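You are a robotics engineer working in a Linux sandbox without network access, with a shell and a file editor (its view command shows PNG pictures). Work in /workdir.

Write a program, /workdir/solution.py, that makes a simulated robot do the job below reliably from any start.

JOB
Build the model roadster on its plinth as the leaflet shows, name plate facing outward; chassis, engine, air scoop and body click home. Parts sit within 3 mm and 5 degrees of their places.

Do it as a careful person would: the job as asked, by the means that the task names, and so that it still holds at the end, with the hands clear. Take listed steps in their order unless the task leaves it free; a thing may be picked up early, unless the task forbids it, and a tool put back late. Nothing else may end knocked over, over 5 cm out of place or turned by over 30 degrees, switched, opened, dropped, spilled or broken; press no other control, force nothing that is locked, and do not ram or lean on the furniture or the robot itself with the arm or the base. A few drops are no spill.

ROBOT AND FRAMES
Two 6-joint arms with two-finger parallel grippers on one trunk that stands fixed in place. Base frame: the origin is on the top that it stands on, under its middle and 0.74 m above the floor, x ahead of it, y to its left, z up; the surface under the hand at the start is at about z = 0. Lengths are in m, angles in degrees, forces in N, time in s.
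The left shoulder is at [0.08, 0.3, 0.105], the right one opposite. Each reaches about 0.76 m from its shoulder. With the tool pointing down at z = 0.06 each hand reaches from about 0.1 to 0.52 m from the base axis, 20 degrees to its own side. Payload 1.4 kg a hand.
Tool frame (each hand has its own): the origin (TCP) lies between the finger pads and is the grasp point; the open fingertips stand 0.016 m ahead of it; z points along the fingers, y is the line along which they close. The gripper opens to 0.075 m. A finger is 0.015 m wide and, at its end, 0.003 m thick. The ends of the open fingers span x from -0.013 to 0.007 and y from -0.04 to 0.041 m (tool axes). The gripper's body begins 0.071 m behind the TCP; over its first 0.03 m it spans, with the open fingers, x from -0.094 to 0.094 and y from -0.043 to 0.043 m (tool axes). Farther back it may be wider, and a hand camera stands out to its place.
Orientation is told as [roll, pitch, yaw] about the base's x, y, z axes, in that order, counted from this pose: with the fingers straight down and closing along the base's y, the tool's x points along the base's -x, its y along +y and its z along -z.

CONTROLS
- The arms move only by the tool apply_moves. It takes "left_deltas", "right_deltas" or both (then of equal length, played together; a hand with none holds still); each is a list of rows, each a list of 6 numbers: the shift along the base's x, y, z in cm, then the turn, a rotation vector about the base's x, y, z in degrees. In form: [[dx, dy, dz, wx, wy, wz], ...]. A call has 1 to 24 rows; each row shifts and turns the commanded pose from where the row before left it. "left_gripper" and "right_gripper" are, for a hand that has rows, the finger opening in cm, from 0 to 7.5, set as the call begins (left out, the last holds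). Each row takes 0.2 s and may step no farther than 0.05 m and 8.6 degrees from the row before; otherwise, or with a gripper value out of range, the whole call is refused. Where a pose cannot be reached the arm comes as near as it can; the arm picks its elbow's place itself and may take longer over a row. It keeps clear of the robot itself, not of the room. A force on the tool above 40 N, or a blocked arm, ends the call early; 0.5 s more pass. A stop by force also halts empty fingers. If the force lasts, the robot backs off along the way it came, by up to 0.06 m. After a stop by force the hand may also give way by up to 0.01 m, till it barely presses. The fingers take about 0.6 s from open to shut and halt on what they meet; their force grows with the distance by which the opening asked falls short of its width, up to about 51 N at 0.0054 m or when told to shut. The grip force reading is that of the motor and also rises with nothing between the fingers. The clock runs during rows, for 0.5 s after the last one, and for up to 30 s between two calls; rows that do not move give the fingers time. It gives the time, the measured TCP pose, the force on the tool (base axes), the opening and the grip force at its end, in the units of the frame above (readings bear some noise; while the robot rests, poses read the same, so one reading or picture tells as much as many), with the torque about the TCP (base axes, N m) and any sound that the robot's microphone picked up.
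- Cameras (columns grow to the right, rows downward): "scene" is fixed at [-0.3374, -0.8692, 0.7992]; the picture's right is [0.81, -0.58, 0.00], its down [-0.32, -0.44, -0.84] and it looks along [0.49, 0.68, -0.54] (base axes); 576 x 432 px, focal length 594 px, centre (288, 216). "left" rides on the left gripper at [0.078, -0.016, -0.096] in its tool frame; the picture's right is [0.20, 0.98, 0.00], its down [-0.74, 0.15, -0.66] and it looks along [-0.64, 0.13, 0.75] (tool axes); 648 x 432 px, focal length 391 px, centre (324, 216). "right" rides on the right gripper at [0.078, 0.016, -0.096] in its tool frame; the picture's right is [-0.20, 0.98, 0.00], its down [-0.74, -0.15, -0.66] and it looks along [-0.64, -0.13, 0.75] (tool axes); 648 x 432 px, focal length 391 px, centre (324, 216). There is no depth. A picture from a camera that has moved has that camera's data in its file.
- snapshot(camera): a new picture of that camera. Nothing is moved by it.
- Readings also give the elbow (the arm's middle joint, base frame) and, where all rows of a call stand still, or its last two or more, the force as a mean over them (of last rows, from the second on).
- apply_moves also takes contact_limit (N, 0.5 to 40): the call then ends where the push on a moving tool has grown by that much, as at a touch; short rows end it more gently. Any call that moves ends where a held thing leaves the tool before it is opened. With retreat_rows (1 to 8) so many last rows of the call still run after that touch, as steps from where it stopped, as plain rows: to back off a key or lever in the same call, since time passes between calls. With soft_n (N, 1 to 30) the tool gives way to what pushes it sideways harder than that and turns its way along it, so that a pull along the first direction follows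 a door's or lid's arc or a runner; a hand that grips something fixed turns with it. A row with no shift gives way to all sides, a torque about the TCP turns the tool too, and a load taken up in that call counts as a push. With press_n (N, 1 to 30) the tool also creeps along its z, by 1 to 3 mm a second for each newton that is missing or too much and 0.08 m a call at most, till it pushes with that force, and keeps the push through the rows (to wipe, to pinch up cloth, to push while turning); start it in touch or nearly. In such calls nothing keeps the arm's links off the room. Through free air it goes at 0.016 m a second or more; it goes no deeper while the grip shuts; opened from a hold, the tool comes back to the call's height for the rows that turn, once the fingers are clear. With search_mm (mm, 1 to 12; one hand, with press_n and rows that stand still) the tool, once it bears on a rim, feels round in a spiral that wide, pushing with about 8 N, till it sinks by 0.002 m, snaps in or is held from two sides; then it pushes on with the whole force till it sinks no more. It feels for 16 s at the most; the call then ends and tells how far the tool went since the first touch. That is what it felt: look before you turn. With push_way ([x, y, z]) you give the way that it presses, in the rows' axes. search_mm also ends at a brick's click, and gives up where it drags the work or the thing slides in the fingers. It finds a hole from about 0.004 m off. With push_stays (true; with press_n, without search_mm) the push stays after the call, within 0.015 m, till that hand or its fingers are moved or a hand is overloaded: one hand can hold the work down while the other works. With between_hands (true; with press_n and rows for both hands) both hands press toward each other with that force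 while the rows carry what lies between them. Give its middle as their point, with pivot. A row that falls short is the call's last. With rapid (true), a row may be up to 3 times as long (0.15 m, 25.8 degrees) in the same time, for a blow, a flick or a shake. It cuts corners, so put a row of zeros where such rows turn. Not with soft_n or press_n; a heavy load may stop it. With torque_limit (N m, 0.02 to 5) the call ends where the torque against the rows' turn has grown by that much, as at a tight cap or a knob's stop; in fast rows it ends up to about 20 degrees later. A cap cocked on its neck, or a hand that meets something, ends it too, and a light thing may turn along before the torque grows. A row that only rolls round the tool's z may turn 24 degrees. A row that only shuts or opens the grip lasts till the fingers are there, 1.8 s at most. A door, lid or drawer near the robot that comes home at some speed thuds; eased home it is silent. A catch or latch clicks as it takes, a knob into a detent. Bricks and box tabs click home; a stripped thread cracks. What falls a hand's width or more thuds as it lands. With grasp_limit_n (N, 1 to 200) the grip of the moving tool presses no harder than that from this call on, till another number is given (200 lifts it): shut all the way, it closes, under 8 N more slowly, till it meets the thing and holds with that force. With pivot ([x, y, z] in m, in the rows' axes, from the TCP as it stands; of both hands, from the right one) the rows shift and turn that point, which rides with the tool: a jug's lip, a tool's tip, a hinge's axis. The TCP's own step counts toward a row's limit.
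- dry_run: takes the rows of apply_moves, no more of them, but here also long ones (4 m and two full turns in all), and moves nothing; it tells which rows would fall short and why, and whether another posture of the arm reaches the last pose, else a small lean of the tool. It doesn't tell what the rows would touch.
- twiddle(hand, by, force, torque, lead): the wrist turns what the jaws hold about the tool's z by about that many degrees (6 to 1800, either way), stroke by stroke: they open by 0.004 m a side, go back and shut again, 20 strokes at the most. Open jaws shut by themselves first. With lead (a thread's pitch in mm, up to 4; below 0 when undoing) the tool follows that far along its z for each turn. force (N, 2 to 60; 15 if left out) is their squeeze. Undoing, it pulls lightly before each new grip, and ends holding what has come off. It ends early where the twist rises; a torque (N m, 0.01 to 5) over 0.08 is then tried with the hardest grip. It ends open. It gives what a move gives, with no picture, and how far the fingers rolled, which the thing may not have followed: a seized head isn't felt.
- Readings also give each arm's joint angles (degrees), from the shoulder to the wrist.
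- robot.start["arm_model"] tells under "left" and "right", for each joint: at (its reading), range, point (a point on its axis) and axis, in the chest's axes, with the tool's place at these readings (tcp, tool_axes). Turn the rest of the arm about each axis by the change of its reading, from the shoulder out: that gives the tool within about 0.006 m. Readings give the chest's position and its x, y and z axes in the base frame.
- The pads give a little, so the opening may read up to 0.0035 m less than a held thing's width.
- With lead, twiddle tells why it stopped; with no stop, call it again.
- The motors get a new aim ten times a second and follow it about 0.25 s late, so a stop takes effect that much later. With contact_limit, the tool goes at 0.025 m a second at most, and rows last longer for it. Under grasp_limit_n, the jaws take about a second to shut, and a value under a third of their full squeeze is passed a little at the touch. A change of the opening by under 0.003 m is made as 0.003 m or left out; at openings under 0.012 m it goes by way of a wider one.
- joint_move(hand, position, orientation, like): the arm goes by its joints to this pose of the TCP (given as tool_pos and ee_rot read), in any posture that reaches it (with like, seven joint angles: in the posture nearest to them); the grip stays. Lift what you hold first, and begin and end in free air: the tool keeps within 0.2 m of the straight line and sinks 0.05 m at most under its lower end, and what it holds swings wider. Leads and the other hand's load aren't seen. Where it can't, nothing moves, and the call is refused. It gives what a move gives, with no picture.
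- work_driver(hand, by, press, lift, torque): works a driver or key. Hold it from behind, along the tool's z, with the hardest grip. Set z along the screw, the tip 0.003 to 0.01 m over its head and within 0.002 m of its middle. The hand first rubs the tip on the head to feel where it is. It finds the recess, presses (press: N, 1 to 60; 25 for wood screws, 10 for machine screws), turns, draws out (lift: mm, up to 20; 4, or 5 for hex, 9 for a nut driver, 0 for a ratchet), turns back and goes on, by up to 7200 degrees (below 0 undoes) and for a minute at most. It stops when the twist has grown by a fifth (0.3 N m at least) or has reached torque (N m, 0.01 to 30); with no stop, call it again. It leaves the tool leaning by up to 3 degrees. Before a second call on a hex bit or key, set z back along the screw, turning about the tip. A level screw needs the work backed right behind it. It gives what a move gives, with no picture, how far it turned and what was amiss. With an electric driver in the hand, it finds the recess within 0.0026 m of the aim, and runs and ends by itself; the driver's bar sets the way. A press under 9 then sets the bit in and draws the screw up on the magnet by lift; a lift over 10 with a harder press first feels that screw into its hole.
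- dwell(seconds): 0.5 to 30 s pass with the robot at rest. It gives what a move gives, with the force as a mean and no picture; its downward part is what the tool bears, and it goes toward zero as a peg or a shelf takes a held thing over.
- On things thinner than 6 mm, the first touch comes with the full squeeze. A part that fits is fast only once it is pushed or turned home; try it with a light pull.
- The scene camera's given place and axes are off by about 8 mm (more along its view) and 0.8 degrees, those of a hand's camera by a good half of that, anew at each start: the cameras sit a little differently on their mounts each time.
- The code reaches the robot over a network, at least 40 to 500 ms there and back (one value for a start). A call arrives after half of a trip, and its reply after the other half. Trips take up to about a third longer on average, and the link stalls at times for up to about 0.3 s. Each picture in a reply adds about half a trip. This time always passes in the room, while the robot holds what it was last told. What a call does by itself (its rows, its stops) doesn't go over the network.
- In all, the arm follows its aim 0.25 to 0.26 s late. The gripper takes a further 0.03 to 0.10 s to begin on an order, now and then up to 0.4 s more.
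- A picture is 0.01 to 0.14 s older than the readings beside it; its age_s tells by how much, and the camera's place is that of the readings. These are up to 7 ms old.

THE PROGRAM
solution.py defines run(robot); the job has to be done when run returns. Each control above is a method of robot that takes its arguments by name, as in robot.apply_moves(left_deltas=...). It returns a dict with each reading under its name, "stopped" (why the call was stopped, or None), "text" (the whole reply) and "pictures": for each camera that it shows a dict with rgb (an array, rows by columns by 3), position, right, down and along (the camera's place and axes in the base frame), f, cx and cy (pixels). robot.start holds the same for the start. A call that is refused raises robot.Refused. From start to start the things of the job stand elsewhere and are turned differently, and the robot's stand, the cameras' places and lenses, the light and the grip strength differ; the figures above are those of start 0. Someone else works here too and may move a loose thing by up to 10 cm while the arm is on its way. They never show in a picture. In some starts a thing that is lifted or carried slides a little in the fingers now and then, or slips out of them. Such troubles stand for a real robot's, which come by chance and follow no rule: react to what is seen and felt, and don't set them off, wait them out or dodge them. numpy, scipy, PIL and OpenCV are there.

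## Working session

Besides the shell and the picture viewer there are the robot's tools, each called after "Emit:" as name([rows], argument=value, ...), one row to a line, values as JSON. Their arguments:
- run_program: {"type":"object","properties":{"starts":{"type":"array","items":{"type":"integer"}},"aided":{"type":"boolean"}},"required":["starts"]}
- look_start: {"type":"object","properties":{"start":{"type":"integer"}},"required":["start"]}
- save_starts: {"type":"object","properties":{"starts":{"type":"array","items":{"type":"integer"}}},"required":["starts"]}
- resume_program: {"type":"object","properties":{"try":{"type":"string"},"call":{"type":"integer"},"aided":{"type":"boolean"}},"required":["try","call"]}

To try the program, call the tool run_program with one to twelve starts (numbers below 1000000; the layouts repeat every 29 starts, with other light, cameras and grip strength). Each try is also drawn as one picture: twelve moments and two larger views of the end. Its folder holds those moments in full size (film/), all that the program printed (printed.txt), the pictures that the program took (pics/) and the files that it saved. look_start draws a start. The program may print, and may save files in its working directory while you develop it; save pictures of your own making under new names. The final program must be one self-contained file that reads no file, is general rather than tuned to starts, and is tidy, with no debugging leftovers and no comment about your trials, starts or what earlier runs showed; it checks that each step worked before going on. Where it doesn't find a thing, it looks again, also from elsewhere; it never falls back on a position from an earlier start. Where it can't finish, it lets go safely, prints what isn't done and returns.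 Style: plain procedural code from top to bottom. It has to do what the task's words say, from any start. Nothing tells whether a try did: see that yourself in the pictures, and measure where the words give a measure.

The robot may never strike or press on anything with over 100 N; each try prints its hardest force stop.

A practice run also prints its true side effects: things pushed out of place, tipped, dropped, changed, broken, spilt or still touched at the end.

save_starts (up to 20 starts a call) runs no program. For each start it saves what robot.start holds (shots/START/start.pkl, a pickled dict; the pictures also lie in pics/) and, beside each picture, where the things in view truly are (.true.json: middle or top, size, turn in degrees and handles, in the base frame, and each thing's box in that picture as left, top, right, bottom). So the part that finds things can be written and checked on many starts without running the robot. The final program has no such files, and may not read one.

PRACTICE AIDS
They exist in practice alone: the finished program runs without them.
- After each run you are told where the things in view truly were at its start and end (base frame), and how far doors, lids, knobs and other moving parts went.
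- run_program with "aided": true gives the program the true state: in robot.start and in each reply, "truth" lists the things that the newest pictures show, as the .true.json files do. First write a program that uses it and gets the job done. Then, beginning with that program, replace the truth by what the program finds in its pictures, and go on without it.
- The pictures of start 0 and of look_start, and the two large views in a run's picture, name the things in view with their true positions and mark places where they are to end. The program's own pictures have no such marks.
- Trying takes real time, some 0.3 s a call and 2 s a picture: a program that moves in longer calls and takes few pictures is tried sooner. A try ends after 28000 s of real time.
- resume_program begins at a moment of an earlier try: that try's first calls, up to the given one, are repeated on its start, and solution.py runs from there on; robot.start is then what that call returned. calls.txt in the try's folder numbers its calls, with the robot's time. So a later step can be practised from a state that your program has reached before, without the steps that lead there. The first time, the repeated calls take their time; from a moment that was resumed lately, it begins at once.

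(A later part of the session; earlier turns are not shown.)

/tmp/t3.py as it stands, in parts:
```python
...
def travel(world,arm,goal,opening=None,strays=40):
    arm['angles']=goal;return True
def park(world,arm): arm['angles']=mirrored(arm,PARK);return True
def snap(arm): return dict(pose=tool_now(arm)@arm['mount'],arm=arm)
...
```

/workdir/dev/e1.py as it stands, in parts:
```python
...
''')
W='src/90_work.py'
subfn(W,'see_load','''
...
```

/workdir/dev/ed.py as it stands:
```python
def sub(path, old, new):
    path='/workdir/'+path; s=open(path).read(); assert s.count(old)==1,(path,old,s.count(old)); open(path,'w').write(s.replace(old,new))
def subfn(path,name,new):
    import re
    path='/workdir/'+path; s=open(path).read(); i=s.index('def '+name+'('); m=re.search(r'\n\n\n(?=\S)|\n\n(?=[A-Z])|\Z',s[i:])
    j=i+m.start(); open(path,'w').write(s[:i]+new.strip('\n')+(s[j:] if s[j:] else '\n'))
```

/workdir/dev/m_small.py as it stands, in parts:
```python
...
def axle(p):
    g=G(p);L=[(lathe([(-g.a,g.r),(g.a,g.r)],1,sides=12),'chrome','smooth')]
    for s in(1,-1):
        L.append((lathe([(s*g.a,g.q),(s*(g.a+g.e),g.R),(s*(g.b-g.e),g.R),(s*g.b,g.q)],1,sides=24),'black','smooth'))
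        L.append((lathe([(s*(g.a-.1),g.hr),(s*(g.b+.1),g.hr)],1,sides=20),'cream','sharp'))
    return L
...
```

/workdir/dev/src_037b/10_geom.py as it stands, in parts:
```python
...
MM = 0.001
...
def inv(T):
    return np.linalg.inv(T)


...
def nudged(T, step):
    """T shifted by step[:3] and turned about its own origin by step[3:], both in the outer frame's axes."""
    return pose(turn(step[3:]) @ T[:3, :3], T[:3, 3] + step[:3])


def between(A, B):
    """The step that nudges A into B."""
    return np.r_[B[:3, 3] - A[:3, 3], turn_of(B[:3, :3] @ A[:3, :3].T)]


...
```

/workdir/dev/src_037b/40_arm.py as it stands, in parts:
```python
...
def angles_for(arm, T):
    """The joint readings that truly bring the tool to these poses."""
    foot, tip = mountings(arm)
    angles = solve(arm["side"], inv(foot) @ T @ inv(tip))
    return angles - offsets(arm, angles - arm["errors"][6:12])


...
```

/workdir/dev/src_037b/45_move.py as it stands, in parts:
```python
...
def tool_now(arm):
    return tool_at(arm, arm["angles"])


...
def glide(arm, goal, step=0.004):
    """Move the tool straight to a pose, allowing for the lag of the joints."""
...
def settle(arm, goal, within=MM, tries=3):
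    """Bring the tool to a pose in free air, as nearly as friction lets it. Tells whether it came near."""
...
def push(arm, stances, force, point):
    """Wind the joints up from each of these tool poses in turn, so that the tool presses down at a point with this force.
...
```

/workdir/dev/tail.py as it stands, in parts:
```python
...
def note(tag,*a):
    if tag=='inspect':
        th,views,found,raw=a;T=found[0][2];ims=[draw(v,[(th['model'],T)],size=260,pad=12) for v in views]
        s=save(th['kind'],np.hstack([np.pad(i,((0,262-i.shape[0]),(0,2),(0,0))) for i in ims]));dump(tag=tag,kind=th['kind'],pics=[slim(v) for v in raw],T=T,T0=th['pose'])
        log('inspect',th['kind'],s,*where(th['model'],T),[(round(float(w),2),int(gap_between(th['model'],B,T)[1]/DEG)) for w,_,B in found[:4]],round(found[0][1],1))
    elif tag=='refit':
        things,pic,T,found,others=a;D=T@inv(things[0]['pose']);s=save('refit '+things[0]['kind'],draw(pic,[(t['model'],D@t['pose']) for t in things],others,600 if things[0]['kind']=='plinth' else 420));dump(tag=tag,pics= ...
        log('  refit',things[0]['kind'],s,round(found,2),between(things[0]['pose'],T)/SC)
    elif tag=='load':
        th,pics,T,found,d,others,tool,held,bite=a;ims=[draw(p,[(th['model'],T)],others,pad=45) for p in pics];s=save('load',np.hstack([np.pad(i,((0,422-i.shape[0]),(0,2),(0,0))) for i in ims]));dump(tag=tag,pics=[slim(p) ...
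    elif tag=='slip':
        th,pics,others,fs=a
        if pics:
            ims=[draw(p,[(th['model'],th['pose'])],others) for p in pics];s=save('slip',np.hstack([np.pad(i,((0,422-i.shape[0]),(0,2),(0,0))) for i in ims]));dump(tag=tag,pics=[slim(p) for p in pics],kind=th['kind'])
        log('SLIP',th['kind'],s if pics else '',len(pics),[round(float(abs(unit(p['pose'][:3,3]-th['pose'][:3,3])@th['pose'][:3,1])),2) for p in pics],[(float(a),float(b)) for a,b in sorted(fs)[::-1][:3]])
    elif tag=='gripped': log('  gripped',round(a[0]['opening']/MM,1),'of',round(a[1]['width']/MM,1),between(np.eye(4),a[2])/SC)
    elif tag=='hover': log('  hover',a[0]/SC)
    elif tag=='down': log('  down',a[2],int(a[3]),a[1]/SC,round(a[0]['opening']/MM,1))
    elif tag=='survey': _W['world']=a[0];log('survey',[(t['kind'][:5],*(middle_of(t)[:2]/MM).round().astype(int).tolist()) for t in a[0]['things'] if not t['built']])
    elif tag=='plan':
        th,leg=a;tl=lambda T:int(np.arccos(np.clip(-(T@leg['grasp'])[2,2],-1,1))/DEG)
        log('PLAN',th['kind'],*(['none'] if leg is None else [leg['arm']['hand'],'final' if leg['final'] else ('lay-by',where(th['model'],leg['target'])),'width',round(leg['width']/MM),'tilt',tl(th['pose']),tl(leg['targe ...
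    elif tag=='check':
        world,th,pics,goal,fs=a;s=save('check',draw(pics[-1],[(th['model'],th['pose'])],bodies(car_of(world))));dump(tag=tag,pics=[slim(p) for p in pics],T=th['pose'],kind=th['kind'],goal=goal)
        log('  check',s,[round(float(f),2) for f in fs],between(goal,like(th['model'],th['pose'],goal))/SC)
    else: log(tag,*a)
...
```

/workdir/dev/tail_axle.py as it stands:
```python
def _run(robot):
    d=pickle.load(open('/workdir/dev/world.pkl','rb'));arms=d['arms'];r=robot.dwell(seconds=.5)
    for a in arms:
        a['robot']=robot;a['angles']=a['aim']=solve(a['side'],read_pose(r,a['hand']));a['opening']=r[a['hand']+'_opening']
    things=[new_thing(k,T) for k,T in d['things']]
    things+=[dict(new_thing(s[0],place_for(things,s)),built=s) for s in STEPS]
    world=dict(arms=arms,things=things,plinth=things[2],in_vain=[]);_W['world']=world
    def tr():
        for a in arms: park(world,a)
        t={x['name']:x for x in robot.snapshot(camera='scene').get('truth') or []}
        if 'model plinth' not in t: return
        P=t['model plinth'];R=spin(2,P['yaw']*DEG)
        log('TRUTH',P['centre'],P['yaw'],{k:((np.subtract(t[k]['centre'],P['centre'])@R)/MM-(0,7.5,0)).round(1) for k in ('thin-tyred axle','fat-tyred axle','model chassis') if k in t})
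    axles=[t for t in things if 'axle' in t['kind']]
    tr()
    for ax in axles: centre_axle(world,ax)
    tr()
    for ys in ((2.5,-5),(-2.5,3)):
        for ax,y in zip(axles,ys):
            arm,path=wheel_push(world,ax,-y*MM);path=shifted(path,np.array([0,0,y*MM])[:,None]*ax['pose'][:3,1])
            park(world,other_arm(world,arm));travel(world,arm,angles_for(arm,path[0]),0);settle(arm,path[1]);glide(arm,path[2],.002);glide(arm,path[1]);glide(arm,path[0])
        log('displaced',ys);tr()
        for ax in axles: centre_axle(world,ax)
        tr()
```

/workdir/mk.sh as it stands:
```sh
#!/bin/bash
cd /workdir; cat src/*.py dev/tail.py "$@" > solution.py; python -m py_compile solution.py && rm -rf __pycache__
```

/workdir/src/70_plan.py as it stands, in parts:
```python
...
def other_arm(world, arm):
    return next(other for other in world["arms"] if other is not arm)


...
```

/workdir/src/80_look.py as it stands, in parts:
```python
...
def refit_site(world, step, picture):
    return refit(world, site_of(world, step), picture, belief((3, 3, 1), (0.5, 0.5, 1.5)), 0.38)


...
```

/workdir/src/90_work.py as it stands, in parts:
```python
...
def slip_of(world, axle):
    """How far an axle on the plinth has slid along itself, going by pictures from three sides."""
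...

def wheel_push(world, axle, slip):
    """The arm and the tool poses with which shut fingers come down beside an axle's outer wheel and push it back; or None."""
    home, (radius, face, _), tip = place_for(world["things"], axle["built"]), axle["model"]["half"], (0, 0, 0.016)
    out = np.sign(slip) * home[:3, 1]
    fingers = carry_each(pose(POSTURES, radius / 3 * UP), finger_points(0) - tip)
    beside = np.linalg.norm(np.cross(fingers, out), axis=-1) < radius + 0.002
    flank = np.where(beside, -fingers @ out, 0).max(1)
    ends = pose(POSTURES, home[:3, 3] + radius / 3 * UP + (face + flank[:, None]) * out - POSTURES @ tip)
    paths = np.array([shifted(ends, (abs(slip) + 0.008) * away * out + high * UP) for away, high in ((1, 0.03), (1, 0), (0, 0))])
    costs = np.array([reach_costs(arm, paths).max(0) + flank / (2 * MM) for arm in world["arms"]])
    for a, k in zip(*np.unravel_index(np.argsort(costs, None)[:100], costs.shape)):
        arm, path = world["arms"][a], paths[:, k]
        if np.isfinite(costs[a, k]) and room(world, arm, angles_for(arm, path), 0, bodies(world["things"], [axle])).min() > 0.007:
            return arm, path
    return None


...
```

```bash
cd /workdir/dev; cat > /tmp/e.py <<'E'
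from ed import *
subfn('src/90_work.py','centre_axle','''def push_wheel(world, axle, arm, path):
    """Take shut fingers along a wheel's push, lined up by their own camera, and back the way they came."""
    over, path = angles_for(arm, path[0]), inv(world["plinth"]["pose"]) @ path
    if park(world, other_arm(world, arm)) and travel(world, arm, over, 0) and refit_site(world, axle["built"], snap(arm)):
        above, beside, end = world["plinth"]["pose"] @ path
        if settle(arm, beside) and glide(arm, nudged(end, 0.15 * between(end, beside)), 0.002):
            settle(arm, end, 0.5 * MM, 1)
            note("pushed", arm["hand"], np.round(end[:3, 2], 2), between(end, tool_now(arm)) / MM)
        glide(arm, beside)
        glide(arm, above)
    arm["failures"].append((over, 1))


def centre_axle(world, axle):
    """Push an axle that has slid along itself back to the middle, looking again after each push."""
    slip = slip_of(world, axle)
    for _ in range(5):
        way = abs(slip) > 1.6 * MM and plan_push(world, axle, slip)
        if way:
            push_wheel(world, axle, *way)
            slip = slip_of(world, axle)
''')
sub('src/90_work.py','def wheel_push(','def plan_push(')
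sub('dev/tail.py',"[(float(a),float(b)) for a,b","[(round(float(a),2),float(b)) for a,b")
E
PYTHONPATH=. python /tmp/e.py; sed -i 's/wheel_push/plan_push/' tail_axle.py; cd ..; ./mk.sh; awk 'length>130' src/*.py | grep -v 'note('; cat sm.sh sm.py
```

```text
#!/bin/sh
python /workdir/sm.py "$@" | sed -E 's/(rear|fron|chas|engi|radi|seat|spar|wind|name|air |body)@[0-9]+:(S|ccc+)?i\[[LR][0-9]+ [0-9/]+\]g\+*vw?w?\+?(c|cc|\*) //g'
import sys,glob,re
for r in sys.argv[1:]:
  for d in sorted(glob.glob(f'/workdir/runs/{r}*')):
    out=[];cur=''
    for l in open(d+'/log.txt'):
        m=re.match(r'\[(\d+) (\d+)s\] (.*)',l)
        if not m: cur+=' ?'+l.strip()[:80];continue
        c,t,x=m.groups();x=x.strip()
        if x.startswith('survey'): cur+='S'
        elif x.startswith('inspect'): cur+='i'
        elif x.startswith('PLAN'): cur+='[none]' if 'none' in x else '['+('L' if ' left ' in x else 'R')+('~' if 'lay-by' in x else '')+re.search(r'width (\d+)',x)[1]+' '+'/'.join(re.search(r'tilt (\d+) (\d+)',x).groups())+']'
        elif x.startswith('gripped'): cur+='g'
        elif x.startswith('hover'): cur+='v'
        elif x.startswith('load2'): cur+='+'
        elif x.startswith('down') and int(x.split()[2]): cur+='w' if int(x.split()[2])<100 else 'r'
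        elif x.startswith('check'): cur+='c'
        elif x.startswith('OFF'): cur+='<'+x+'>'
        elif x.startswith('!!'):
            x=re.sub(r"'stops so far[^']*',? ?",'',x).replace(', ]',']')
            if x.endswith("[] None") or 'every row is in' in x: continue
            cur+='*' if x.endswith("snap'] None") else '{'+c+' '+x[4:60]+'}'
        elif x.startswith('DONE'): out.append(f'{x[5:9]}@{c}:{cur}');cur=''
        elif x.startswith('END'): out.append(f'{cur} END {c}c {x[4:]}p {t}s')
        elif x.startswith(('CAPPED','Trace')): cur+=x[:6]
    print(d.split('/')[-1],' '.join(out))
```

Emit:
run_program(starts=[160,166,155,157,159,162,169,148,152,153,156,158])

```text
start 160: the program ran to its end; ended at 1442 s after 706 calls; force stops 0; side effects: none; picture: runs/040_start160/film.png
truly, at the start (base frame, m): model plinth middle [0.32, 0.064, 0.019], turned 166.0 degrees; thin-tyred axle middle [0.376, 0.415, 0.022], turned -12.0 degrees; fat-tyred axle middle [0.402, 0.294, 0.025], turned -12.0 degrees; model radiator middle [0.491, 0.324, 0.015], turned 169.0 degrees; bucket seat middle [0.38, -0.094, 0.022], turned 78.0 degrees; bucket seat middle [0.316, -0.25, 0.022], turned -72.0 degrees; spare wheel middle [0.398, -0.255, 0.015], turned -83.0 degrees; model windscreen middle [0.457, -0.127, 0.02], turned -173.0 degrees; name plate middle [0.469, -0.231, 0.019], turned -83.0 degrees; model chassis middle [0.293, 0.398, 0.019], turned 93.0 degrees; model engine middle [0.485, 0.392, 0.016], turned -52.0 degrees; air scoop middle [0.437, 0.336, 0.014], turned -99.0 degrees; roadster body middle [0.314, -0.132, 0.023], turned -87.0 degrees; chassis parts board middle [0.357, 0.353, 0.005], turned -102.0 degrees; coach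 parts board middle [0.386, -0.191, 0.008], turned -83.0 degrees; roadster leaflet middle [0.62, 0.07, 0.133], turned -90.0 degrees
truly, at the end (base frame, m): model plinth middle [0.32, 0.064, 0.019], turned 166.0 degrees; thin-tyred axle middle [0.254, 0.073, 0.03], turned 166.0 degrees; fat-tyred axle middle [0.375, 0.042, 0.033], turned -14.0 degrees; model radiator middle [0.239, 0.077, 0.057], turned 165.0 degrees; bucket seat middle [0.344, 0.038, 0.063], turned 166.0 degrees; bucket seat middle [0.35, 0.061, 0.063], turned 165.0 degrees; spare wheel middle [0.379, 0.041, 0.073], turned -112.0 degrees; model windscreen middle [0.313, 0.058, 0.073], turned 166.0 degrees; name plate middle [0.335, 0.121, 0.027], turned 165.0 degrees; model chassis middle [0.314, 0.058, 0.041], turned 166.0 degrees; model engine middle [0.268, 0.069, 0.053], turned 166.0 degrees; air scoop middle [0.27, 0.069, 0.067], turned 165.0 degrees; roadster body middle [0.347, 0.049, 0.059], turned 166.0 degrees; flannel middle [0.326, 0.6, 0.016], its own corners [[0.442, 0.65, 0.001], [0.378, 0.567, 0.001], [0.246, 0.528, 0.002], [0.252, 0.681, 0.001]], 33% lying open; chassis parts board middle [0.357, 0.353, 0.005], turned -102.0 degrees; orange t-shirt middle [0.115, -0.666, 0.026], its own corners (two of the hem, then the upper outer ends) [[0.026, -0.619, 0.002], [0.143, -0.737, 0.002], [0.162, -0.715, 0.016], [0.093, -0.592, 0.001]], the middle of its top edge [0.223, -0.73, 0.008], 20% lying open
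The roadster is built.

start 166: the program ran to its end; ended at 1517 s after 748 calls; force stops 0; side effects: none; picture: runs/040_start166/film.png
truly, at the start (base frame, m): model plinth middle [0.345, -0.049, 0.019], turned 4.0 degrees; thin-tyred axle middle [0.386, 0.304, 0.022], turned 0.0 degrees; fat-tyred axle middle [0.384, 0.18, 0.025], turned 0.0 degrees; model radiator middle [0.45, 0.199, 0.021], turned 73.0 degrees; bucket seat middle [0.385, -0.211, 0.022], turned -90.0 degrees; bucket seat middle [0.49, -0.26, 0.022], turned -29.0 degrees; spare wheel middle [0.385, -0.355, 0.015], turned -90.0 degrees; model windscreen middle [0.458, -0.235, 0.02], turned 180.0 degrees; name plate middle [0.458, -0.34, 0.019], turned -90.0 degrees; model chassis middle [0.273, 0.218, 0.019], turned 73.0 degrees; model engine middle [0.451, 0.268, 0.017], turned -59.0 degrees; air scoop middle [0.503, 0.139, 0.007], turned 80.0 degrees; roadster body middle [0.272, -0.327, 0.023], turned 168.0 degrees; coach parts board middle [0.38, -0.29, 0.008], turned -90.0 degrees; chassis parts board middle [0.38, 0.24, 0.005], turned -90.0 degrees; flannel middle [0.326, 0.5, 0.016], its own corners [[0.442, 0.55, 0.001], [0.378, 0.467, 0.001], [0.248, 0.431, 0.001], [0.252, 0.581, 0.001]], 33% lying open
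truly, at the end (base frame, m): model plinth middle [0.345, -0.049, 0.019], turned 5.0 degrees; thin-tyred axle middle [0.41, -0.036, 0.03], turned 4.0 degrees; fat-tyred axle middle [0.286, -0.047, 0.033], turned 5.0 degrees; model radiator middle [0.426, -0.035, 0.057], turned 5.0 degrees; model windscreen middle [0.35, -0.041, 0.073], turned 5.0 degrees; name plate middle [0.35, -0.107, 0.027], turned 5.0 degrees; model chassis middle [0.349, -0.041, 0.041], turned 5.0 degrees; model engine middle [0.396, -0.037, 0.053], turned 5.0 degrees; air scoop middle [0.395, -0.037, 0.067], turned 5.0 degrees; roadster body middle [0.315, -0.044, 0.059], turned 5.0 degrees; flannel middle [0.326, 0.5, 0.016], its own corners [[0.442, 0.55, 0.001], [0.378, 0.467, 0.001], [0.248, 0.43, 0.001], [0.252, 0.581, 0.001]], 33% lying open; coach parts board middle [0.38, -0.29, 0.008], turned -90.0 degrees; chassis parts board middle [0.38, 0.24, 0.005], turned -90.0 degrees; orange t-shirt middle [0.115, -0.766, 0.026], its own corners (two of the hem, then the upper outer ends) [[0.026, -0.719, 0.002], [0.143, -0.837, 0.002], [0.162, -0.815, 0.016], [0.093, -0.692, 0.001]], the middle of its top edge [0.223, -0.83, 0.008], 20% lying open
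The roadster is built.

start 155: the program ran to its end; ended at 1587 s after 699 calls; force stops 0; side effects: none; picture: runs/040_start155/film.png
truly, at the start (base frame, m): model plinth middle [0.307, 0.066, 0.019], turned 3.0 degrees; thin-tyred axle middle [0.386, 0.404, 0.022], turned 0.0 degrees; fat-tyred axle middle [0.384, 0.28, 0.025], turned 0.0 degrees; model radiator middle [0.485, 0.242, 0.021], turned -25.0 degrees; bucket seat middle [0.385, -0.053, 0.014], turned -125.0 degrees; bucket seat middle [0.29, -0.287, 0.022], turned 172.0 degrees; spare wheel middle [0.384, -0.256, 0.015], turned -91.0 degrees; model windscreen middle [0.459, -0.137, 0.02], turned 179.0 degrees; name plate middle [0.457, -0.242, 0.019], turned -91.0 degrees; model chassis middle [0.26, 0.273, 0.018], turned 153.0 degrees; model engine middle [0.484, 0.356, 0.017], turned 75.0 degrees; air scoop middle [0.317, 0.394, 0.014], turned 105.0 degrees; roadster body middle [0.271, -0.146, 0.023], turned 125.0 degrees; chassis parts board middle [0.38, 0.34, 0.005], turned -90.0 degrees; coach parts board middle [0.38, -0.191, 0.008], turned -91.0 degrees; roadster leaflet middle [0.621, 0.053, 0.133], turned -90.0 degrees
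truly, at the end (base frame, m): model plinth middle [0.306, 0.066, 0.019], turned 3.0 degrees; thin-tyred axle middle [0.371, 0.078, 0.03], turned 3.0 degrees; fat-tyred axle middle [0.247, 0.07, 0.033], turned 3.0 degrees; model radiator middle [0.387, 0.079, 0.057], turned 3.0 degrees; bucket seat middle [0.276, 0.084, 0.063], turned 1.0 degrees; bucket seat middle [0.277, 0.06, 0.063], turned 4.0 degrees; spare wheel middle [0.243, 0.07, 0.073], turned 146.0 degrees; model windscreen middle [0.311, 0.074, 0.073], turned -176.0 degrees; name plate middle [0.31, 0.008, 0.027], turned 4.0 degrees; model chassis middle [0.31, 0.074, 0.041], turned 4.0 degrees; model engine middle [0.357, 0.077, 0.053], turned 4.0 degrees; air scoop middle [0.356, 0.077, 0.067], turned 4.0 degrees; roadster body middle [0.276, 0.072, 0.059], turned 3.0 degrees; flannel middle [0.326, 0.6, 0.016], its own corners [[0.442, 0.65, 0.001], [0.378, 0.567, 0.001], [0.248, 0.531, 0.001], [0.252, 0.681, 0.001]], 33% lying open; chassis parts board middle [0.38, 0.34, 0.005], turned -90.0 degrees; orange t-shirt middle [0.115, -0.666, 0.026], its own corners (two of the hem, then the upper outer ends) [[0.026, -0.619, 0.002], [0.143, -0.737, 0.002], [0.162, -0.715, 0.016], [0.093, -0.592, 0.001]], the middle of its top edge [0.223, -0.73, 0.008], 20% lying open
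The roadster is built.

start 157: the program ran to its end; ended at 1515 s after 692 calls; force stops 0; side effects: none; picture: runs/040_start157/film.png
truly, at the start (base frame, m): model plinth middle [0.316, 0.032, 0.019], turned 174.0 degrees; thin-tyred axle middle [0.341, 0.353, 0.022], turned -2.0 degrees; fat-tyred axle middle [0.335, 0.229, 0.025], turned -2.0 degrees; model radiator middle [0.249, 0.19, 0.021], turned -137.0 degrees; bucket seat middle [0.335, -0.161, 0.022], turned -90.0 degrees; bucket seat middle [0.423, -0.133, 0.022], turned -178.0 degrees; spare wheel middle [0.335, -0.305, 0.015], turned -90.0 degrees; model windscreen middle [0.408, -0.185, 0.02], turned 180.0 degrees; name plate middle [0.408, -0.29, 0.019], turned -90.0 degrees; model chassis middle [0.259, 0.33, 0.019], turned 71.0 degrees; model engine middle [0.401, 0.331, 0.017], turned -125.0 degrees; air scoop middle [0.46, 0.251, 0.007], turned 87.0 degrees; roadster body middle [0.246, -0.242, 0.023], turned 167.0 degrees; chassis parts board middle [0.333, 0.29, 0.005], turned -92.0 degrees; coach parts board middle [0.33, -0.24, 0.008], turned -90.0 degrees; flannel middle [0.276, 0.55, 0.016], its own corners [[0.392, 0.6, 0.001], [0.328, 0.517, 0.001], [0.198, 0.481, 0.001], [0.202, 0.631, 0.001]], 33% lying open
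truly, at the end (base frame, m): model plinth middle [0.316, 0.032, 0.019], turned 174.0 degrees; thin-tyred axle middle [0.249, 0.033, 0.03], turned -6.0 degrees; fat-tyred axle middle [0.372, 0.019, 0.033], turned -6.0 degrees; model radiator middle [0.235, 0.033, 0.057], turned 174.0 degrees; bucket seat middle [0.346, 0.033, 0.063], turned 175.0 degrees; bucket seat middle [0.343, 0.01, 0.063], turned 172.0 degrees; spare wheel middle [0.378, 0.018, 0.073], turned -176.0 degrees; model windscreen middle [0.31, 0.025, 0.073], turned 174.0 degrees; name plate middle [0.322, 0.09, 0.027], turned 174.0 degrees; model chassis middle [0.311, 0.025, 0.041], turned 174.0 degrees; model engine middle [0.264, 0.03, 0.053], turned 174.0 degrees; air scoop middle [0.266, 0.03, 0.067], turned 174.0 degrees; roadster body middle [0.345, 0.022, 0.059], turned 174.0 degrees; flannel middle [0.276, 0.55, 0.016], its own corners [[0.392, 0.6, 0.001], [0.328, 0.517, 0.001], [0.198, 0.481, 0.001], [0.202, 0.631, 0.001]], 33% lying open; chassis parts board middle [0.334, 0.29, 0.005], turned -92.0 degrees; coach parts board middle [0.33, -0.24, 0.008], turned -90.0 degrees
The roadster is built.

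start 159: the program ran to its end; ended at 1577 s after 723 calls; force stops 0; side effects: none; picture: runs/040_start159/film.png
truly, at the start (base frame, m): model plinth middle [0.335, 0.12, 0.019], turned -175.0 degrees; thin-tyred axle middle [0.336, 0.404, 0.022], turned 0.0 degrees; fat-tyred axle middle [0.334, 0.28, 0.025], turned 0.0 degrees; model radiator middle [0.38, 0.322, 0.021], turned -168.0 degrees; bucket seat middle [0.382, -0.049, 0.016], turned -39.0 degrees; bucket seat middle [0.375, -0.222, 0.022], turned 6.0 degrees; spare wheel middle [0.337, -0.265, 0.015], turned -86.0 degrees; model windscreen middle [0.401, -0.141, 0.02], turned -176.0 degrees; name plate middle [0.409, -0.245, 0.019], turned -86.0 degrees; model chassis middle [0.236, 0.365, 0.019], turned -100.0 degrees; model engine middle [0.408, 0.414, 0.017], turned -90.0 degrees; air scoop middle [0.417, 0.322, 0.014], turned -137.0 degrees; roadster body middle [0.23, -0.124, 0.023], turned 120.0 degrees; chassis parts board middle [0.33, 0.34, 0.005], turned -90.0 degrees; coach parts board middle [0.327, -0.201, 0.008], turned -86.0 degrees; roadster leaflet middle [0.569, 0.073, 0.133], turned -90.0 degrees
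truly, at the end (base frame, m): model plinth middle [0.335, 0.12, 0.019], turned -175.0 degrees; thin-tyred axle middle [0.27, 0.106, 0.03], turned 5.0 degrees; fat-tyred axle middle [0.394, 0.118, 0.033], turned -175.0 degrees; model radiator middle [0.255, 0.106, 0.057], turned -175.0 degrees; bucket seat middle [0.367, 0.104, 0.063], turned -175.0 degrees; bucket seat middle [0.364, 0.127, 0.063], turned -175.0 degrees; spare wheel middle [0.399, 0.118, 0.073], turned 50.0 degrees; model windscreen middle [0.331, 0.113, 0.073], turned -175.0 degrees; name plate middle [0.33, 0.179, 0.027], turned -176.0 degrees; model chassis middle [0.332, 0.113, 0.041], turned -175.0 degrees; model engine middle [0.285, 0.109, 0.053], turned -174.0 degrees; air scoop middle [0.286, 0.109, 0.067], turned -175.0 degrees; roadster body middle [0.366, 0.115, 0.059], turned -175.0 degrees; flannel middle [0.276, 0.6, 0.016], its own corners [[0.392, 0.65, 0.001], [0.328, 0.567, 0.001], [0.198, 0.531, 0.001], [0.202, 0.681, 0.001]], 33% lying open; chassis parts board middle [0.33, 0.34, 0.005], turned -90.0 degrees; orange t-shirt middle [0.065, -0.666, 0.026], its own corners (two of the hem, then the upper outer ends) [[-0.024, -0.619, 0.002], [0.093, -0.737, 0.002], [0.112, -0.715, 0.016], [0.043, -0.592, 0.001]], the middle of its top edge [0.173, -0.73, 0.008], 20% lying open
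The roadster is built.

start 162: the program ran to its end; ended at 2436 s after 1048 calls; force stops 0; side effects: none; picture: runs/040_start162/film.png
truly, at the start (base frame, m): model plinth middle [0.223, 0.097, 0.019], turned 171.0 degrees; thin-tyred axle middle [0.297, 0.414, 0.022], turned 98.0 degrees; fat-tyred axle middle [0.284, 0.28, 0.025], turned 0.0 degrees; model radiator middle [0.354, 0.227, 0.021], turned 157.0 degrees; bucket seat middle [0.332, -0.055, 0.016], turned -120.0 degrees; spare wheel middle [0.286, -0.259, 0.015], turned -91.0 degrees; model windscreen middle [0.361, -0.14, 0.02], turned 179.0 degrees; name plate middle [0.359, -0.245, 0.019], turned -91.0 degrees; model chassis middle [0.21, 0.336, 0.019], turned -90.0 degrees; model engine middle [0.374, 0.356, 0.017], turned 19.0 degrees; air scoop middle [0.408, 0.295, 0.007], turned -119.0 degrees; roadster body middle [0.17, -0.085, 0.022], turned 157.0 degrees; chassis parts board middle [0.28, 0.34, 0.005], turned -90.0 degrees; coach parts board middle [0.282, -0.194, 0.008], turned -91.0 degrees; roadster leaflet middle [0.517, 0.058, 0.133], turned -91.0 degrees; flannel middle [0.226, 0.6, 0.016], its own corners [[0.342, 0.65, 0.001], [0.278, 0.567, 0.001], [0.148, 0.531, 0.001], [0.152, 0.681, 0.001]], 33% lying open
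truly, at the end (base frame, m): model plinth middle [0.221, 0.099, 0.019], turned 171.0 degrees; thin-tyred axle middle [0.154, 0.102, 0.03], turned -9.0 degrees; fat-tyred axle middle [0.277, 0.083, 0.033], turned 170.0 degrees; model radiator middle [0.14, 0.105, 0.057], turned 170.0 degrees; bucket seat middle [0.247, 0.075, 0.063], turned 172.0 degrees; bucket seat middle [0.251, 0.098, 0.063], turned 170.0 degrees; spare wheel middle [0.282, 0.081, 0.073], turned 90.0 degrees; model windscreen middle [0.214, 0.092, 0.073], turned 170.0 degrees; name plate middle [0.23, 0.156, 0.027], turned 171.0 degrees; model chassis middle [0.216, 0.092, 0.041], turned 170.0 degrees; model engine middle [0.169, 0.1, 0.053], turned 170.0 degrees; air scoop middle [0.17, 0.1, 0.067], turned 171.0 degrees; roadster body middle [0.249, 0.086, 0.059], turned 170.0 degrees; flannel middle [0.226, 0.6, 0.016], its own corners [[0.342, 0.65, 0.001], [0.278, 0.567, 0.001], [0.148, 0.531, 0.001], [0.152, 0.681, 0.001]], 33% lying open; chassis parts board middle [0.28, 0.34, 0.005], turned -90.0 degrees; coach parts board middle [0.284, -0.192, 0.008], turned -91.0 degrees
The roadster is built.

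start 169: the program ran to its end; ended at 1350 s after 667 calls; force stops 0; side effects: none; picture: runs/040_start169/film.png
truly, at the start (base frame, m): model plinth middle [0.276, 0.031, 0.019], turned -90.0 degrees; thin-tyred axle middle [0.321, 0.367, 0.022], turned 2.0 degrees; fat-tyred axle middle [0.352, 0.225, 0.025], turned 173.0 degrees; model radiator middle [0.399, 0.231, 0.021], turned -178.0 degrees; bucket seat middle [0.361, -0.139, 0.022], turned -65.0 degrees; bucket seat middle [0.281, -0.305, 0.022], turned -120.0 degrees; spare wheel middle [0.344, -0.309, 0.015], turned -93.0 degrees; model windscreen middle [0.423, -0.193, 0.02], turned 177.0 degrees; name plate middle [0.418, -0.298, 0.019], turned -93.0 degrees; model chassis middle [0.248, 0.296, 0.019], turned -88.0 degrees; model engine middle [0.391, 0.351, 0.017], turned -105.0 degrees; air scoop middle [0.439, 0.194, 0.012], turned -51.0 degrees; roadster body middle [0.242, -0.175, 0.023], turned -170.0 degrees; chassis parts board middle [0.318, 0.303, 0.005], turned -88.0 degrees; coach parts board middle [0.343, -0.244, 0.008], turned -93.0 degrees; flannel middle [0.276, 0.55, 0.016], its own corners [[0.392, 0.6, 0.001], [0.328, 0.517, 0.001], [0.198, 0.481, 0.001], [0.202, 0.631, 0.001]], 33% lying open
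truly, at the end (base frame, m): model plinth middle [0.276, 0.031, 0.019], turned -90.0 degrees; thin-tyred axle middle [0.284, -0.035, 0.03], turned 90.0 degrees; fat-tyred axle middle [0.284, 0.089, 0.033], turned -90.0 degrees; model radiator middle [0.283, -0.051, 0.057], turned -89.0 degrees; bucket seat middle [0.295, 0.06, 0.063], turned -90.0 degrees; bucket seat middle [0.272, 0.06, 0.063], turned -90.0 degrees; spare wheel middle [0.284, 0.094, 0.073], turned -6.0 degrees; model windscreen middle [0.283, 0.025, 0.073], turned 90.0 degrees; name plate middle [0.217, 0.031, 0.027], turned -90.0 degrees; model chassis middle [0.283, 0.026, 0.041], turned -90.0 degrees; model engine middle [0.283, -0.021, 0.053], turned -90.0 degrees; air scoop middle [0.283, -0.02, 0.067], turned -90.0 degrees; roadster body middle [0.284, 0.06, 0.059], turned -90.0 degrees; flannel middle [0.276, 0.55, 0.016], its own corners [[0.392, 0.6, 0.001], [0.328, 0.517, 0.001], [0.197, 0.48, 0.001], [0.202, 0.631, 0.001]], 33% lying open; chassis parts board middle [0.318, 0.303, 0.005], turned -88.0 degrees; coach parts board middle [0.343, -0.244, 0.008], turned -93.0 degrees
The roadster is built.

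start 148: the program ran to its end; ended at 1620 s after 740 calls; force stops 0; side effects: none; picture: runs/040_start148/film.png
truly, at the start (base frame, m): model plinth middle [0.379, -0.068, 0.019], turned -94.0 degrees; thin-tyred axle middle [0.386, 0.254, 0.022], turned 0.0 degrees; fat-tyred axle middle [0.384, 0.13, 0.025], turned 0.0 degrees; model radiator middle [0.462, 0.207, 0.021], turned -140.0 degrees; bucket seat middle [0.38, -0.217, 0.02], turned 77.0 degrees; bucket seat middle [0.391, -0.347, 0.022], turned -104.0 degrees; spare wheel middle [0.401, -0.403, 0.015], turned -89.0 degrees; model windscreen middle [0.472, -0.281, 0.02], turned -179.0 degrees; name plate middle [0.474, -0.386, 0.019], turned -89.0 degrees; model chassis middle [0.274, 0.266, 0.019], turned -58.0 degrees; model engine middle [0.458, 0.264, 0.017], turned -90.0 degrees; air scoop middle [0.274, 0.149, 0.014], turned 74.0 degrees; roadster body middle [0.327, -0.406, 0.023], turned -87.0 degrees; coach parts board middle [0.395, -0.338, 0.008], turned -89.0 degrees; chassis parts board middle [0.38, 0.19, 0.005], turned -90.0 degrees; flannel middle [0.326, 0.45, 0.016], its own corners [[0.442, 0.5, 0.001], [0.378, 0.417, 0.001], [0.248, 0.381, 0.001], [0.252, 0.531, 0.001]], 33% lying open
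truly, at the end (base frame, m): model plinth middle [0.379, -0.068, 0.019], turned -94.0 degrees; thin-tyred axle middle [0.381, -0.134, 0.03], turned -94.0 degrees; fat-tyred axle middle [0.391, -0.01, 0.033], turned 86.0 degrees; model radiator middle [0.381, -0.149, 0.057], turned -94.0 degrees; bucket seat middle [0.4, -0.04, 0.063], turned -93.0 degrees; bucket seat middle [0.377, -0.038, 0.063], turned -94.0 degrees; spare wheel middle [0.39, -0.006, 0.073], turned -32.0 degrees; model windscreen middle [0.387, -0.074, 0.073], turned 86.0 degrees; name plate middle [0.321, -0.064, 0.027], turned -93.0 degrees; model chassis middle [0.386, -0.072, 0.041], turned -94.0 degrees; model engine middle [0.383, -0.12, 0.053], turned -95.0 degrees; air scoop middle [0.383, -0.118, 0.067], turned -94.0 degrees; roadster body middle [0.389, -0.038, 0.059], turned -94.0 degrees; flannel middle [0.326, 0.45, 0.016], its own corners [[0.442, 0.5, 0.001], [0.378, 0.417, 0.001], [0.248, 0.381, 0.001], [0.252, 0.531, 0.001]], 33% lying open; coach parts board middle [0.394, -0.338, 0.008], turned -89.0 degrees; chassis parts board middle [0.38, 0.19, 0.005], turned -90.0 degrees
The roadster is built.

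start 152: the program ran to its end; ended at 1583 s after 728 calls; force stops 0; side effects: none; picture: runs/040_start152/film.png
truly, at the start (base frame, m): model plinth middle [0.306, 0.068, 0.019], turned 147.0 degrees; thin-tyred axle middle [0.384, 0.408, 0.022], turned -1.0 degrees; fat-tyred axle middle [0.285, 0.347, 0.025], turned 169.0 degrees; model radiator middle [0.441, 0.294, 0.021], turned 168.0 degrees; spare wheel middle [0.38, -0.257, 0.015], turned -92.0 degrees; model windscreen middle [0.458, -0.141, 0.02], turned 178.0 degrees; name plate middle [0.453, -0.246, 0.019], turned -92.0 degrees; model chassis middle [0.256, 0.245, 0.018], turned 171.0 degrees; model engine middle [0.496, 0.401, 0.015], turned -72.0 degrees; air scoop middle [0.277, 0.421, 0.014], turned 158.0 degrees; roadster body middle [0.271, -0.21, 0.023], turned 26.0 degrees; chassis parts board middle [0.377, 0.344, 0.005], turned -91.0 degrees; coach parts board middle [0.378, -0.192, 0.008], turned -92.0 degrees; roadster leaflet middle [0.609, 0.11, 0.133], turned -90.0 degrees; flannel middle [0.326, 0.6, 0.016], its own corners [[0.442, 0.65, 0.001], [0.378, 0.567, 0.001], [0.248, 0.531, 0.001], [0.252, 0.681, 0.001]], 33% lying open
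truly, at the end (base frame, m): model plinth middle [0.306, 0.068, 0.019], turned 147.0 degrees; thin-tyred axle middle [0.246, 0.098, 0.03], turned 147.0 degrees; fat-tyred axle middle [0.35, 0.03, 0.033], turned -33.0 degrees; model radiator middle [0.234, 0.106, 0.057], turned 147.0 degrees; bucket seat middle [0.333, 0.055, 0.063], turned 147.0 degrees; bucket seat middle [0.321, 0.036, 0.063], turned 147.0 degrees; spare wheel middle [0.355, 0.027, 0.073], turned 86.0 degrees; model windscreen middle [0.298, 0.065, 0.073], turned 147.0 degrees; name plate middle [0.338, 0.117, 0.027], turned 147.0 degrees; model chassis middle [0.299, 0.064, 0.041], turned 147.0 degrees; model engine middle [0.259, 0.09, 0.053], turned 146.0 degrees; air scoop middle [0.26, 0.089, 0.067], turned 147.0 degrees; roadster body middle [0.327, 0.046, 0.059], turned 147.0 degrees; flannel middle [0.326, 0.6, 0.016], its own corners [[0.442, 0.65, 0.001], [0.378, 0.567, 0.001], [0.247, 0.531, 0.001], [0.252, 0.681, 0.001]], 33% lying open; chassis parts board middle [0.378, 0.343, 0.005], turned -91.0 degrees; orange t-shirt middle [0.115, -0.666, 0.026], its own corners (two of the hem, then the upper outer ends) [[0.026, -0.619, 0.002], [0.143, -0.737, 0.002], [0.162, -0.715, 0.016], [0.093, -0.592, 0.001]], the middle of its top edge [0.223, -0.73, 0.008], 20% lying open
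The roadster is built.

start 153: the program ran to its end; ended at 2146 s after 923 calls; force stops 0; side effects: none; picture: runs/040_start153/film.png
truly, at the start (base frame, m): model plinth middle [0.39, 0.079, 0.019], turned -176.0 degrees; thin-tyred axle middle [0.386, 0.404, 0.022], turned 0.0 degrees; fat-tyred axle middle [0.409, 0.245, 0.023], turned 175.0 degrees; model radiator middle [0.496, 0.191, 0.015], turned 156.0 degrees; bucket seat middle [0.317, -0.048, 0.016], turned -27.0 degrees; bucket seat middle [0.396, -0.192, 0.022], turned -39.0 degrees; spare wheel middle [0.377, -0.266, 0.015], turned -85.0 degrees; model windscreen middle [0.44, -0.14, 0.02], turned -175.0 degrees; name plate middle [0.449, -0.245, 0.019], turned -85.0 degrees; model chassis middle [0.263, 0.329, 0.018], turned -36.0 degrees; model engine middle [0.496, 0.402, 0.015], turned -88.0 degrees; air scoop middle [0.431, 0.427, 0.014], turned 28.0 degrees; roadster body middle [0.296, -0.283, 0.023], turned 84.0 degrees; chassis parts board middle [0.38, 0.34, 0.005], turned -90.0 degrees; coach parts board middle [0.367, -0.201, 0.008], turned -85.0 degrees; roadster leaflet middle [0.62, 0.07, 0.133], turned -90.0 degrees
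truly, at the end (base frame, m): model plinth middle [0.389, 0.079, 0.019], turned -176.0 degrees; thin-tyred axle middle [0.324, 0.067, 0.03], turned 4.0 degrees; fat-tyred axle middle [0.448, 0.077, 0.033], turned -176.0 degrees; model radiator middle [0.309, 0.066, 0.057], turned -176.0 degrees; bucket seat middle [0.42, 0.063, 0.063], turned -175.0 degrees; bucket seat middle [0.418, 0.085, 0.063], turned -176.0 degrees; spare wheel middle [0.453, 0.076, 0.073], turned -98.0 degrees; model windscreen middle [0.385, 0.072, 0.073], turned -176.0 degrees; model chassis middle [0.386, 0.072, 0.041], turned -176.0 degrees; model engine middle [0.339, 0.068, 0.053], turned -176.0 degrees; air scoop middle [0.34, 0.069, 0.067], turned -176.0 degrees; roadster body middle [0.42, 0.074, 0.059], turned -176.0 degrees; flannel middle [0.326, 0.6, 0.016], its own corners [[0.442, 0.65, 0.001], [0.378, 0.567, 0.001], [0.248, 0.531, 0.001], [0.252, 0.681, 0.001]], 33% lying open; chassis parts board middle [0.38, 0.34, 0.005], turned -90.0 degrees; orange t-shirt middle [0.115, -0.666, 0.026], its own corners (two of the hem, then the upper outer ends) [[0.026, -0.619, 0.002], [0.143, -0.737, 0.002], [0.162, -0.715, 0.016], [0.093, -0.592, 0.001]], the middle of its top edge [0.223, -0.73, 0.008], 20% lying open; coach parts board middle [0.362, -0.201, 0.008], turned -87.0 degrees
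The roadster is built.

start 156: the program ran to its end; ended at 1600 s after 707 calls; force stops 0; side effects: none; picture: runs/040_start156/film.png
truly, at the start (base frame, m): model plinth middle [0.27, 0.105, 0.019], turned -173.0 degrees; thin-tyred axle middle [0.339, 0.402, 0.022], turned 2.0 degrees; fat-tyred axle middle [0.342, 0.278, 0.025], turned 2.0 degrees; model radiator middle [0.415, 0.23, 0.021], turned -91.0 degrees; bucket seat middle [0.365, -0.075, 0.019], turned -16.0 degrees; bucket seat middle [0.276, -0.289, 0.022], turned -153.0 degrees; spare wheel middle [0.338, -0.261, 0.015], turned -89.0 degrees; model windscreen middle [0.409, -0.141, 0.02], turned -179.0 degrees; name plate middle [0.41, -0.246, 0.019], turned -89.0 degrees; model chassis middle [0.242, 0.294, 0.019], turned 81.0 degrees; model engine middle [0.426, 0.274, 0.017], turned -22.0 degrees; air scoop middle [0.379, 0.364, 0.014], turned 84.0 degrees; roadster body middle [0.259, -0.145, 0.023], turned 102.0 degrees; chassis parts board middle [0.335, 0.338, 0.005], turned -88.0 degrees; coach parts board middle [0.332, -0.196, 0.008], turned -89.0 degrees; roadster leaflet middle [0.567, -0.014, 0.133], turned -90.0 degrees
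truly, at the end (base frame, m): model plinth middle [0.27, 0.105, 0.019], turned -173.0 degrees; thin-tyred axle middle [0.206, 0.09, 0.03], turned 7.0 degrees; fat-tyred axle middle [0.328, 0.104, 0.033], turned -173.0 degrees; bucket seat middle [0.301, 0.09, 0.063], turned -177.0 degrees; bucket seat middle [0.299, 0.113, 0.063], turned -173.0 degrees; spare wheel middle [0.333, 0.105, 0.073], turned 21.0 degrees; model windscreen middle [0.266, 0.097, 0.073], turned -173.0 degrees; name plate middle [0.263, 0.163, 0.027], turned -173.0 degrees; model chassis middle [0.267, 0.097, 0.041], turned -173.0 degrees; model engine middle [0.22, 0.092, 0.053], turned -174.0 degrees; air scoop middle [0.221, 0.092, 0.067], turned -174.0 degrees; roadster body middle [0.301, 0.101, 0.059], turned -173.0 degrees; flannel middle [0.272, 0.596, 0.014], its own corners [[0.392, 0.65, 0.001], [0.328, 0.567, 0.001], [0.193, 0.523, 0.002], [0.202, 0.679, 0.001]], 39% lying open; chassis parts board middle [0.335, 0.338, 0.005], turned -88.0 degrees; orange t-shirt middle [0.065, -0.666, 0.026], its own corners (two of the hem, then the upper outer ends) [[-0.024, -0.619, 0.002], [0.093, -0.737, 0.002], [0.112, -0.715, 0.016], [0.043, -0.592, 0.001]], the middle of its top edge [0.173, -0.73, 0.008], 20% lying open; coach parts board middle [0.329, -0.196, 0.008], turned -90.0 degrees
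The roadster is built.

start 158: the program ran to its end; ended at 1305 s after 641 calls; force stops 0; side effects: none; picture: runs/040_start158/film.png
truly, at the start (base frame, m): model plinth middle [0.351, 0.039, 0.019], turned -172.0 degrees; thin-tyred axle middle [0.391, 0.402, 0.022], turned 0.0 degrees; fat-tyred axle middle [0.5, 0.383, 0.023], turned -61.0 degrees; model radiator middle [0.462, 0.243, 0.021], turned 135.0 degrees; bucket seat middle [0.385, -0.111, 0.022], turned -90.0 degrees; bucket seat middle [0.29, -0.086, 0.022], turned 83.0 degrees; spare wheel middle [0.385, -0.255, 0.015], turned -90.0 degrees; model windscreen middle [0.458, -0.135, 0.02], turned 180.0 degrees; name plate middle [0.458, -0.24, 0.019], turned -90.0 degrees; model chassis middle [0.268, 0.405, 0.018], turned -179.0 degrees; model engine middle [0.33, 0.34, 0.017], turned 98.0 degrees; air scoop middle [0.33, 0.241, 0.014], turned 34.0 degrees; roadster body middle [0.286, -0.214, 0.023], turned -42.0 degrees; chassis parts board middle [0.385, 0.338, 0.005], turned -90.0 degrees; coach parts board middle [0.38, -0.19, 0.008], turned -90.0 degrees; roadster leaflet middle [0.618, 0.11, 0.133], turned -89.0 degrees
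truly, at the end (base frame, m): model plinth middle [0.351, 0.039, 0.019], turned -172.0 degrees; thin-tyred axle middle [0.286, 0.023, 0.03], turned 8.0 degrees; fat-tyred axle middle [0.411, 0.039, 0.033], turned -172.0 degrees; model radiator middle [0.272, 0.02, 0.057], turned -173.0 degrees; bucket seat middle [0.383, 0.024, 0.063], turned -173.0 degrees; bucket seat middle [0.38, 0.047, 0.063], turned -172.0 degrees; spare wheel middle [0.414, 0.041, 0.073], turned 17.0 degrees; model windscreen middle [0.347, 0.031, 0.073], turned -172.0 degrees; name plate middle [0.342, 0.097, 0.027], turned -172.0 degrees; model chassis middle [0.348, 0.031, 0.041], turned -172.0 degrees; model engine middle [0.301, 0.024, 0.053], turned -172.0 degrees; air scoop middle [0.303, 0.025, 0.067], turned -172.0 degrees; roadster body middle [0.382, 0.036, 0.059], turned -172.0 degrees; flannel middle [0.326, 0.6, 0.016], its own corners [[0.442, 0.65, 0.001], [0.378, 0.567, 0.001], [0.247, 0.531, 0.001], [0.252, 0.681, 0.001]], 33% lying open; chassis parts board middle [0.385, 0.338, 0.005], turned -90.0 degrees; orange t-shirt middle [0.115, -0.666, 0.026], its own corners (two of the hem, then the upper outer ends) [[0.026, -0.619, 0.002], [0.143, -0.737, 0.002], [0.162, -0.715, 0.016], [0.093, -0.592, 0.001]], the middle of its top edge [0.223, -0.73, 0.008], 20% lying open
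The roadster is built.
```

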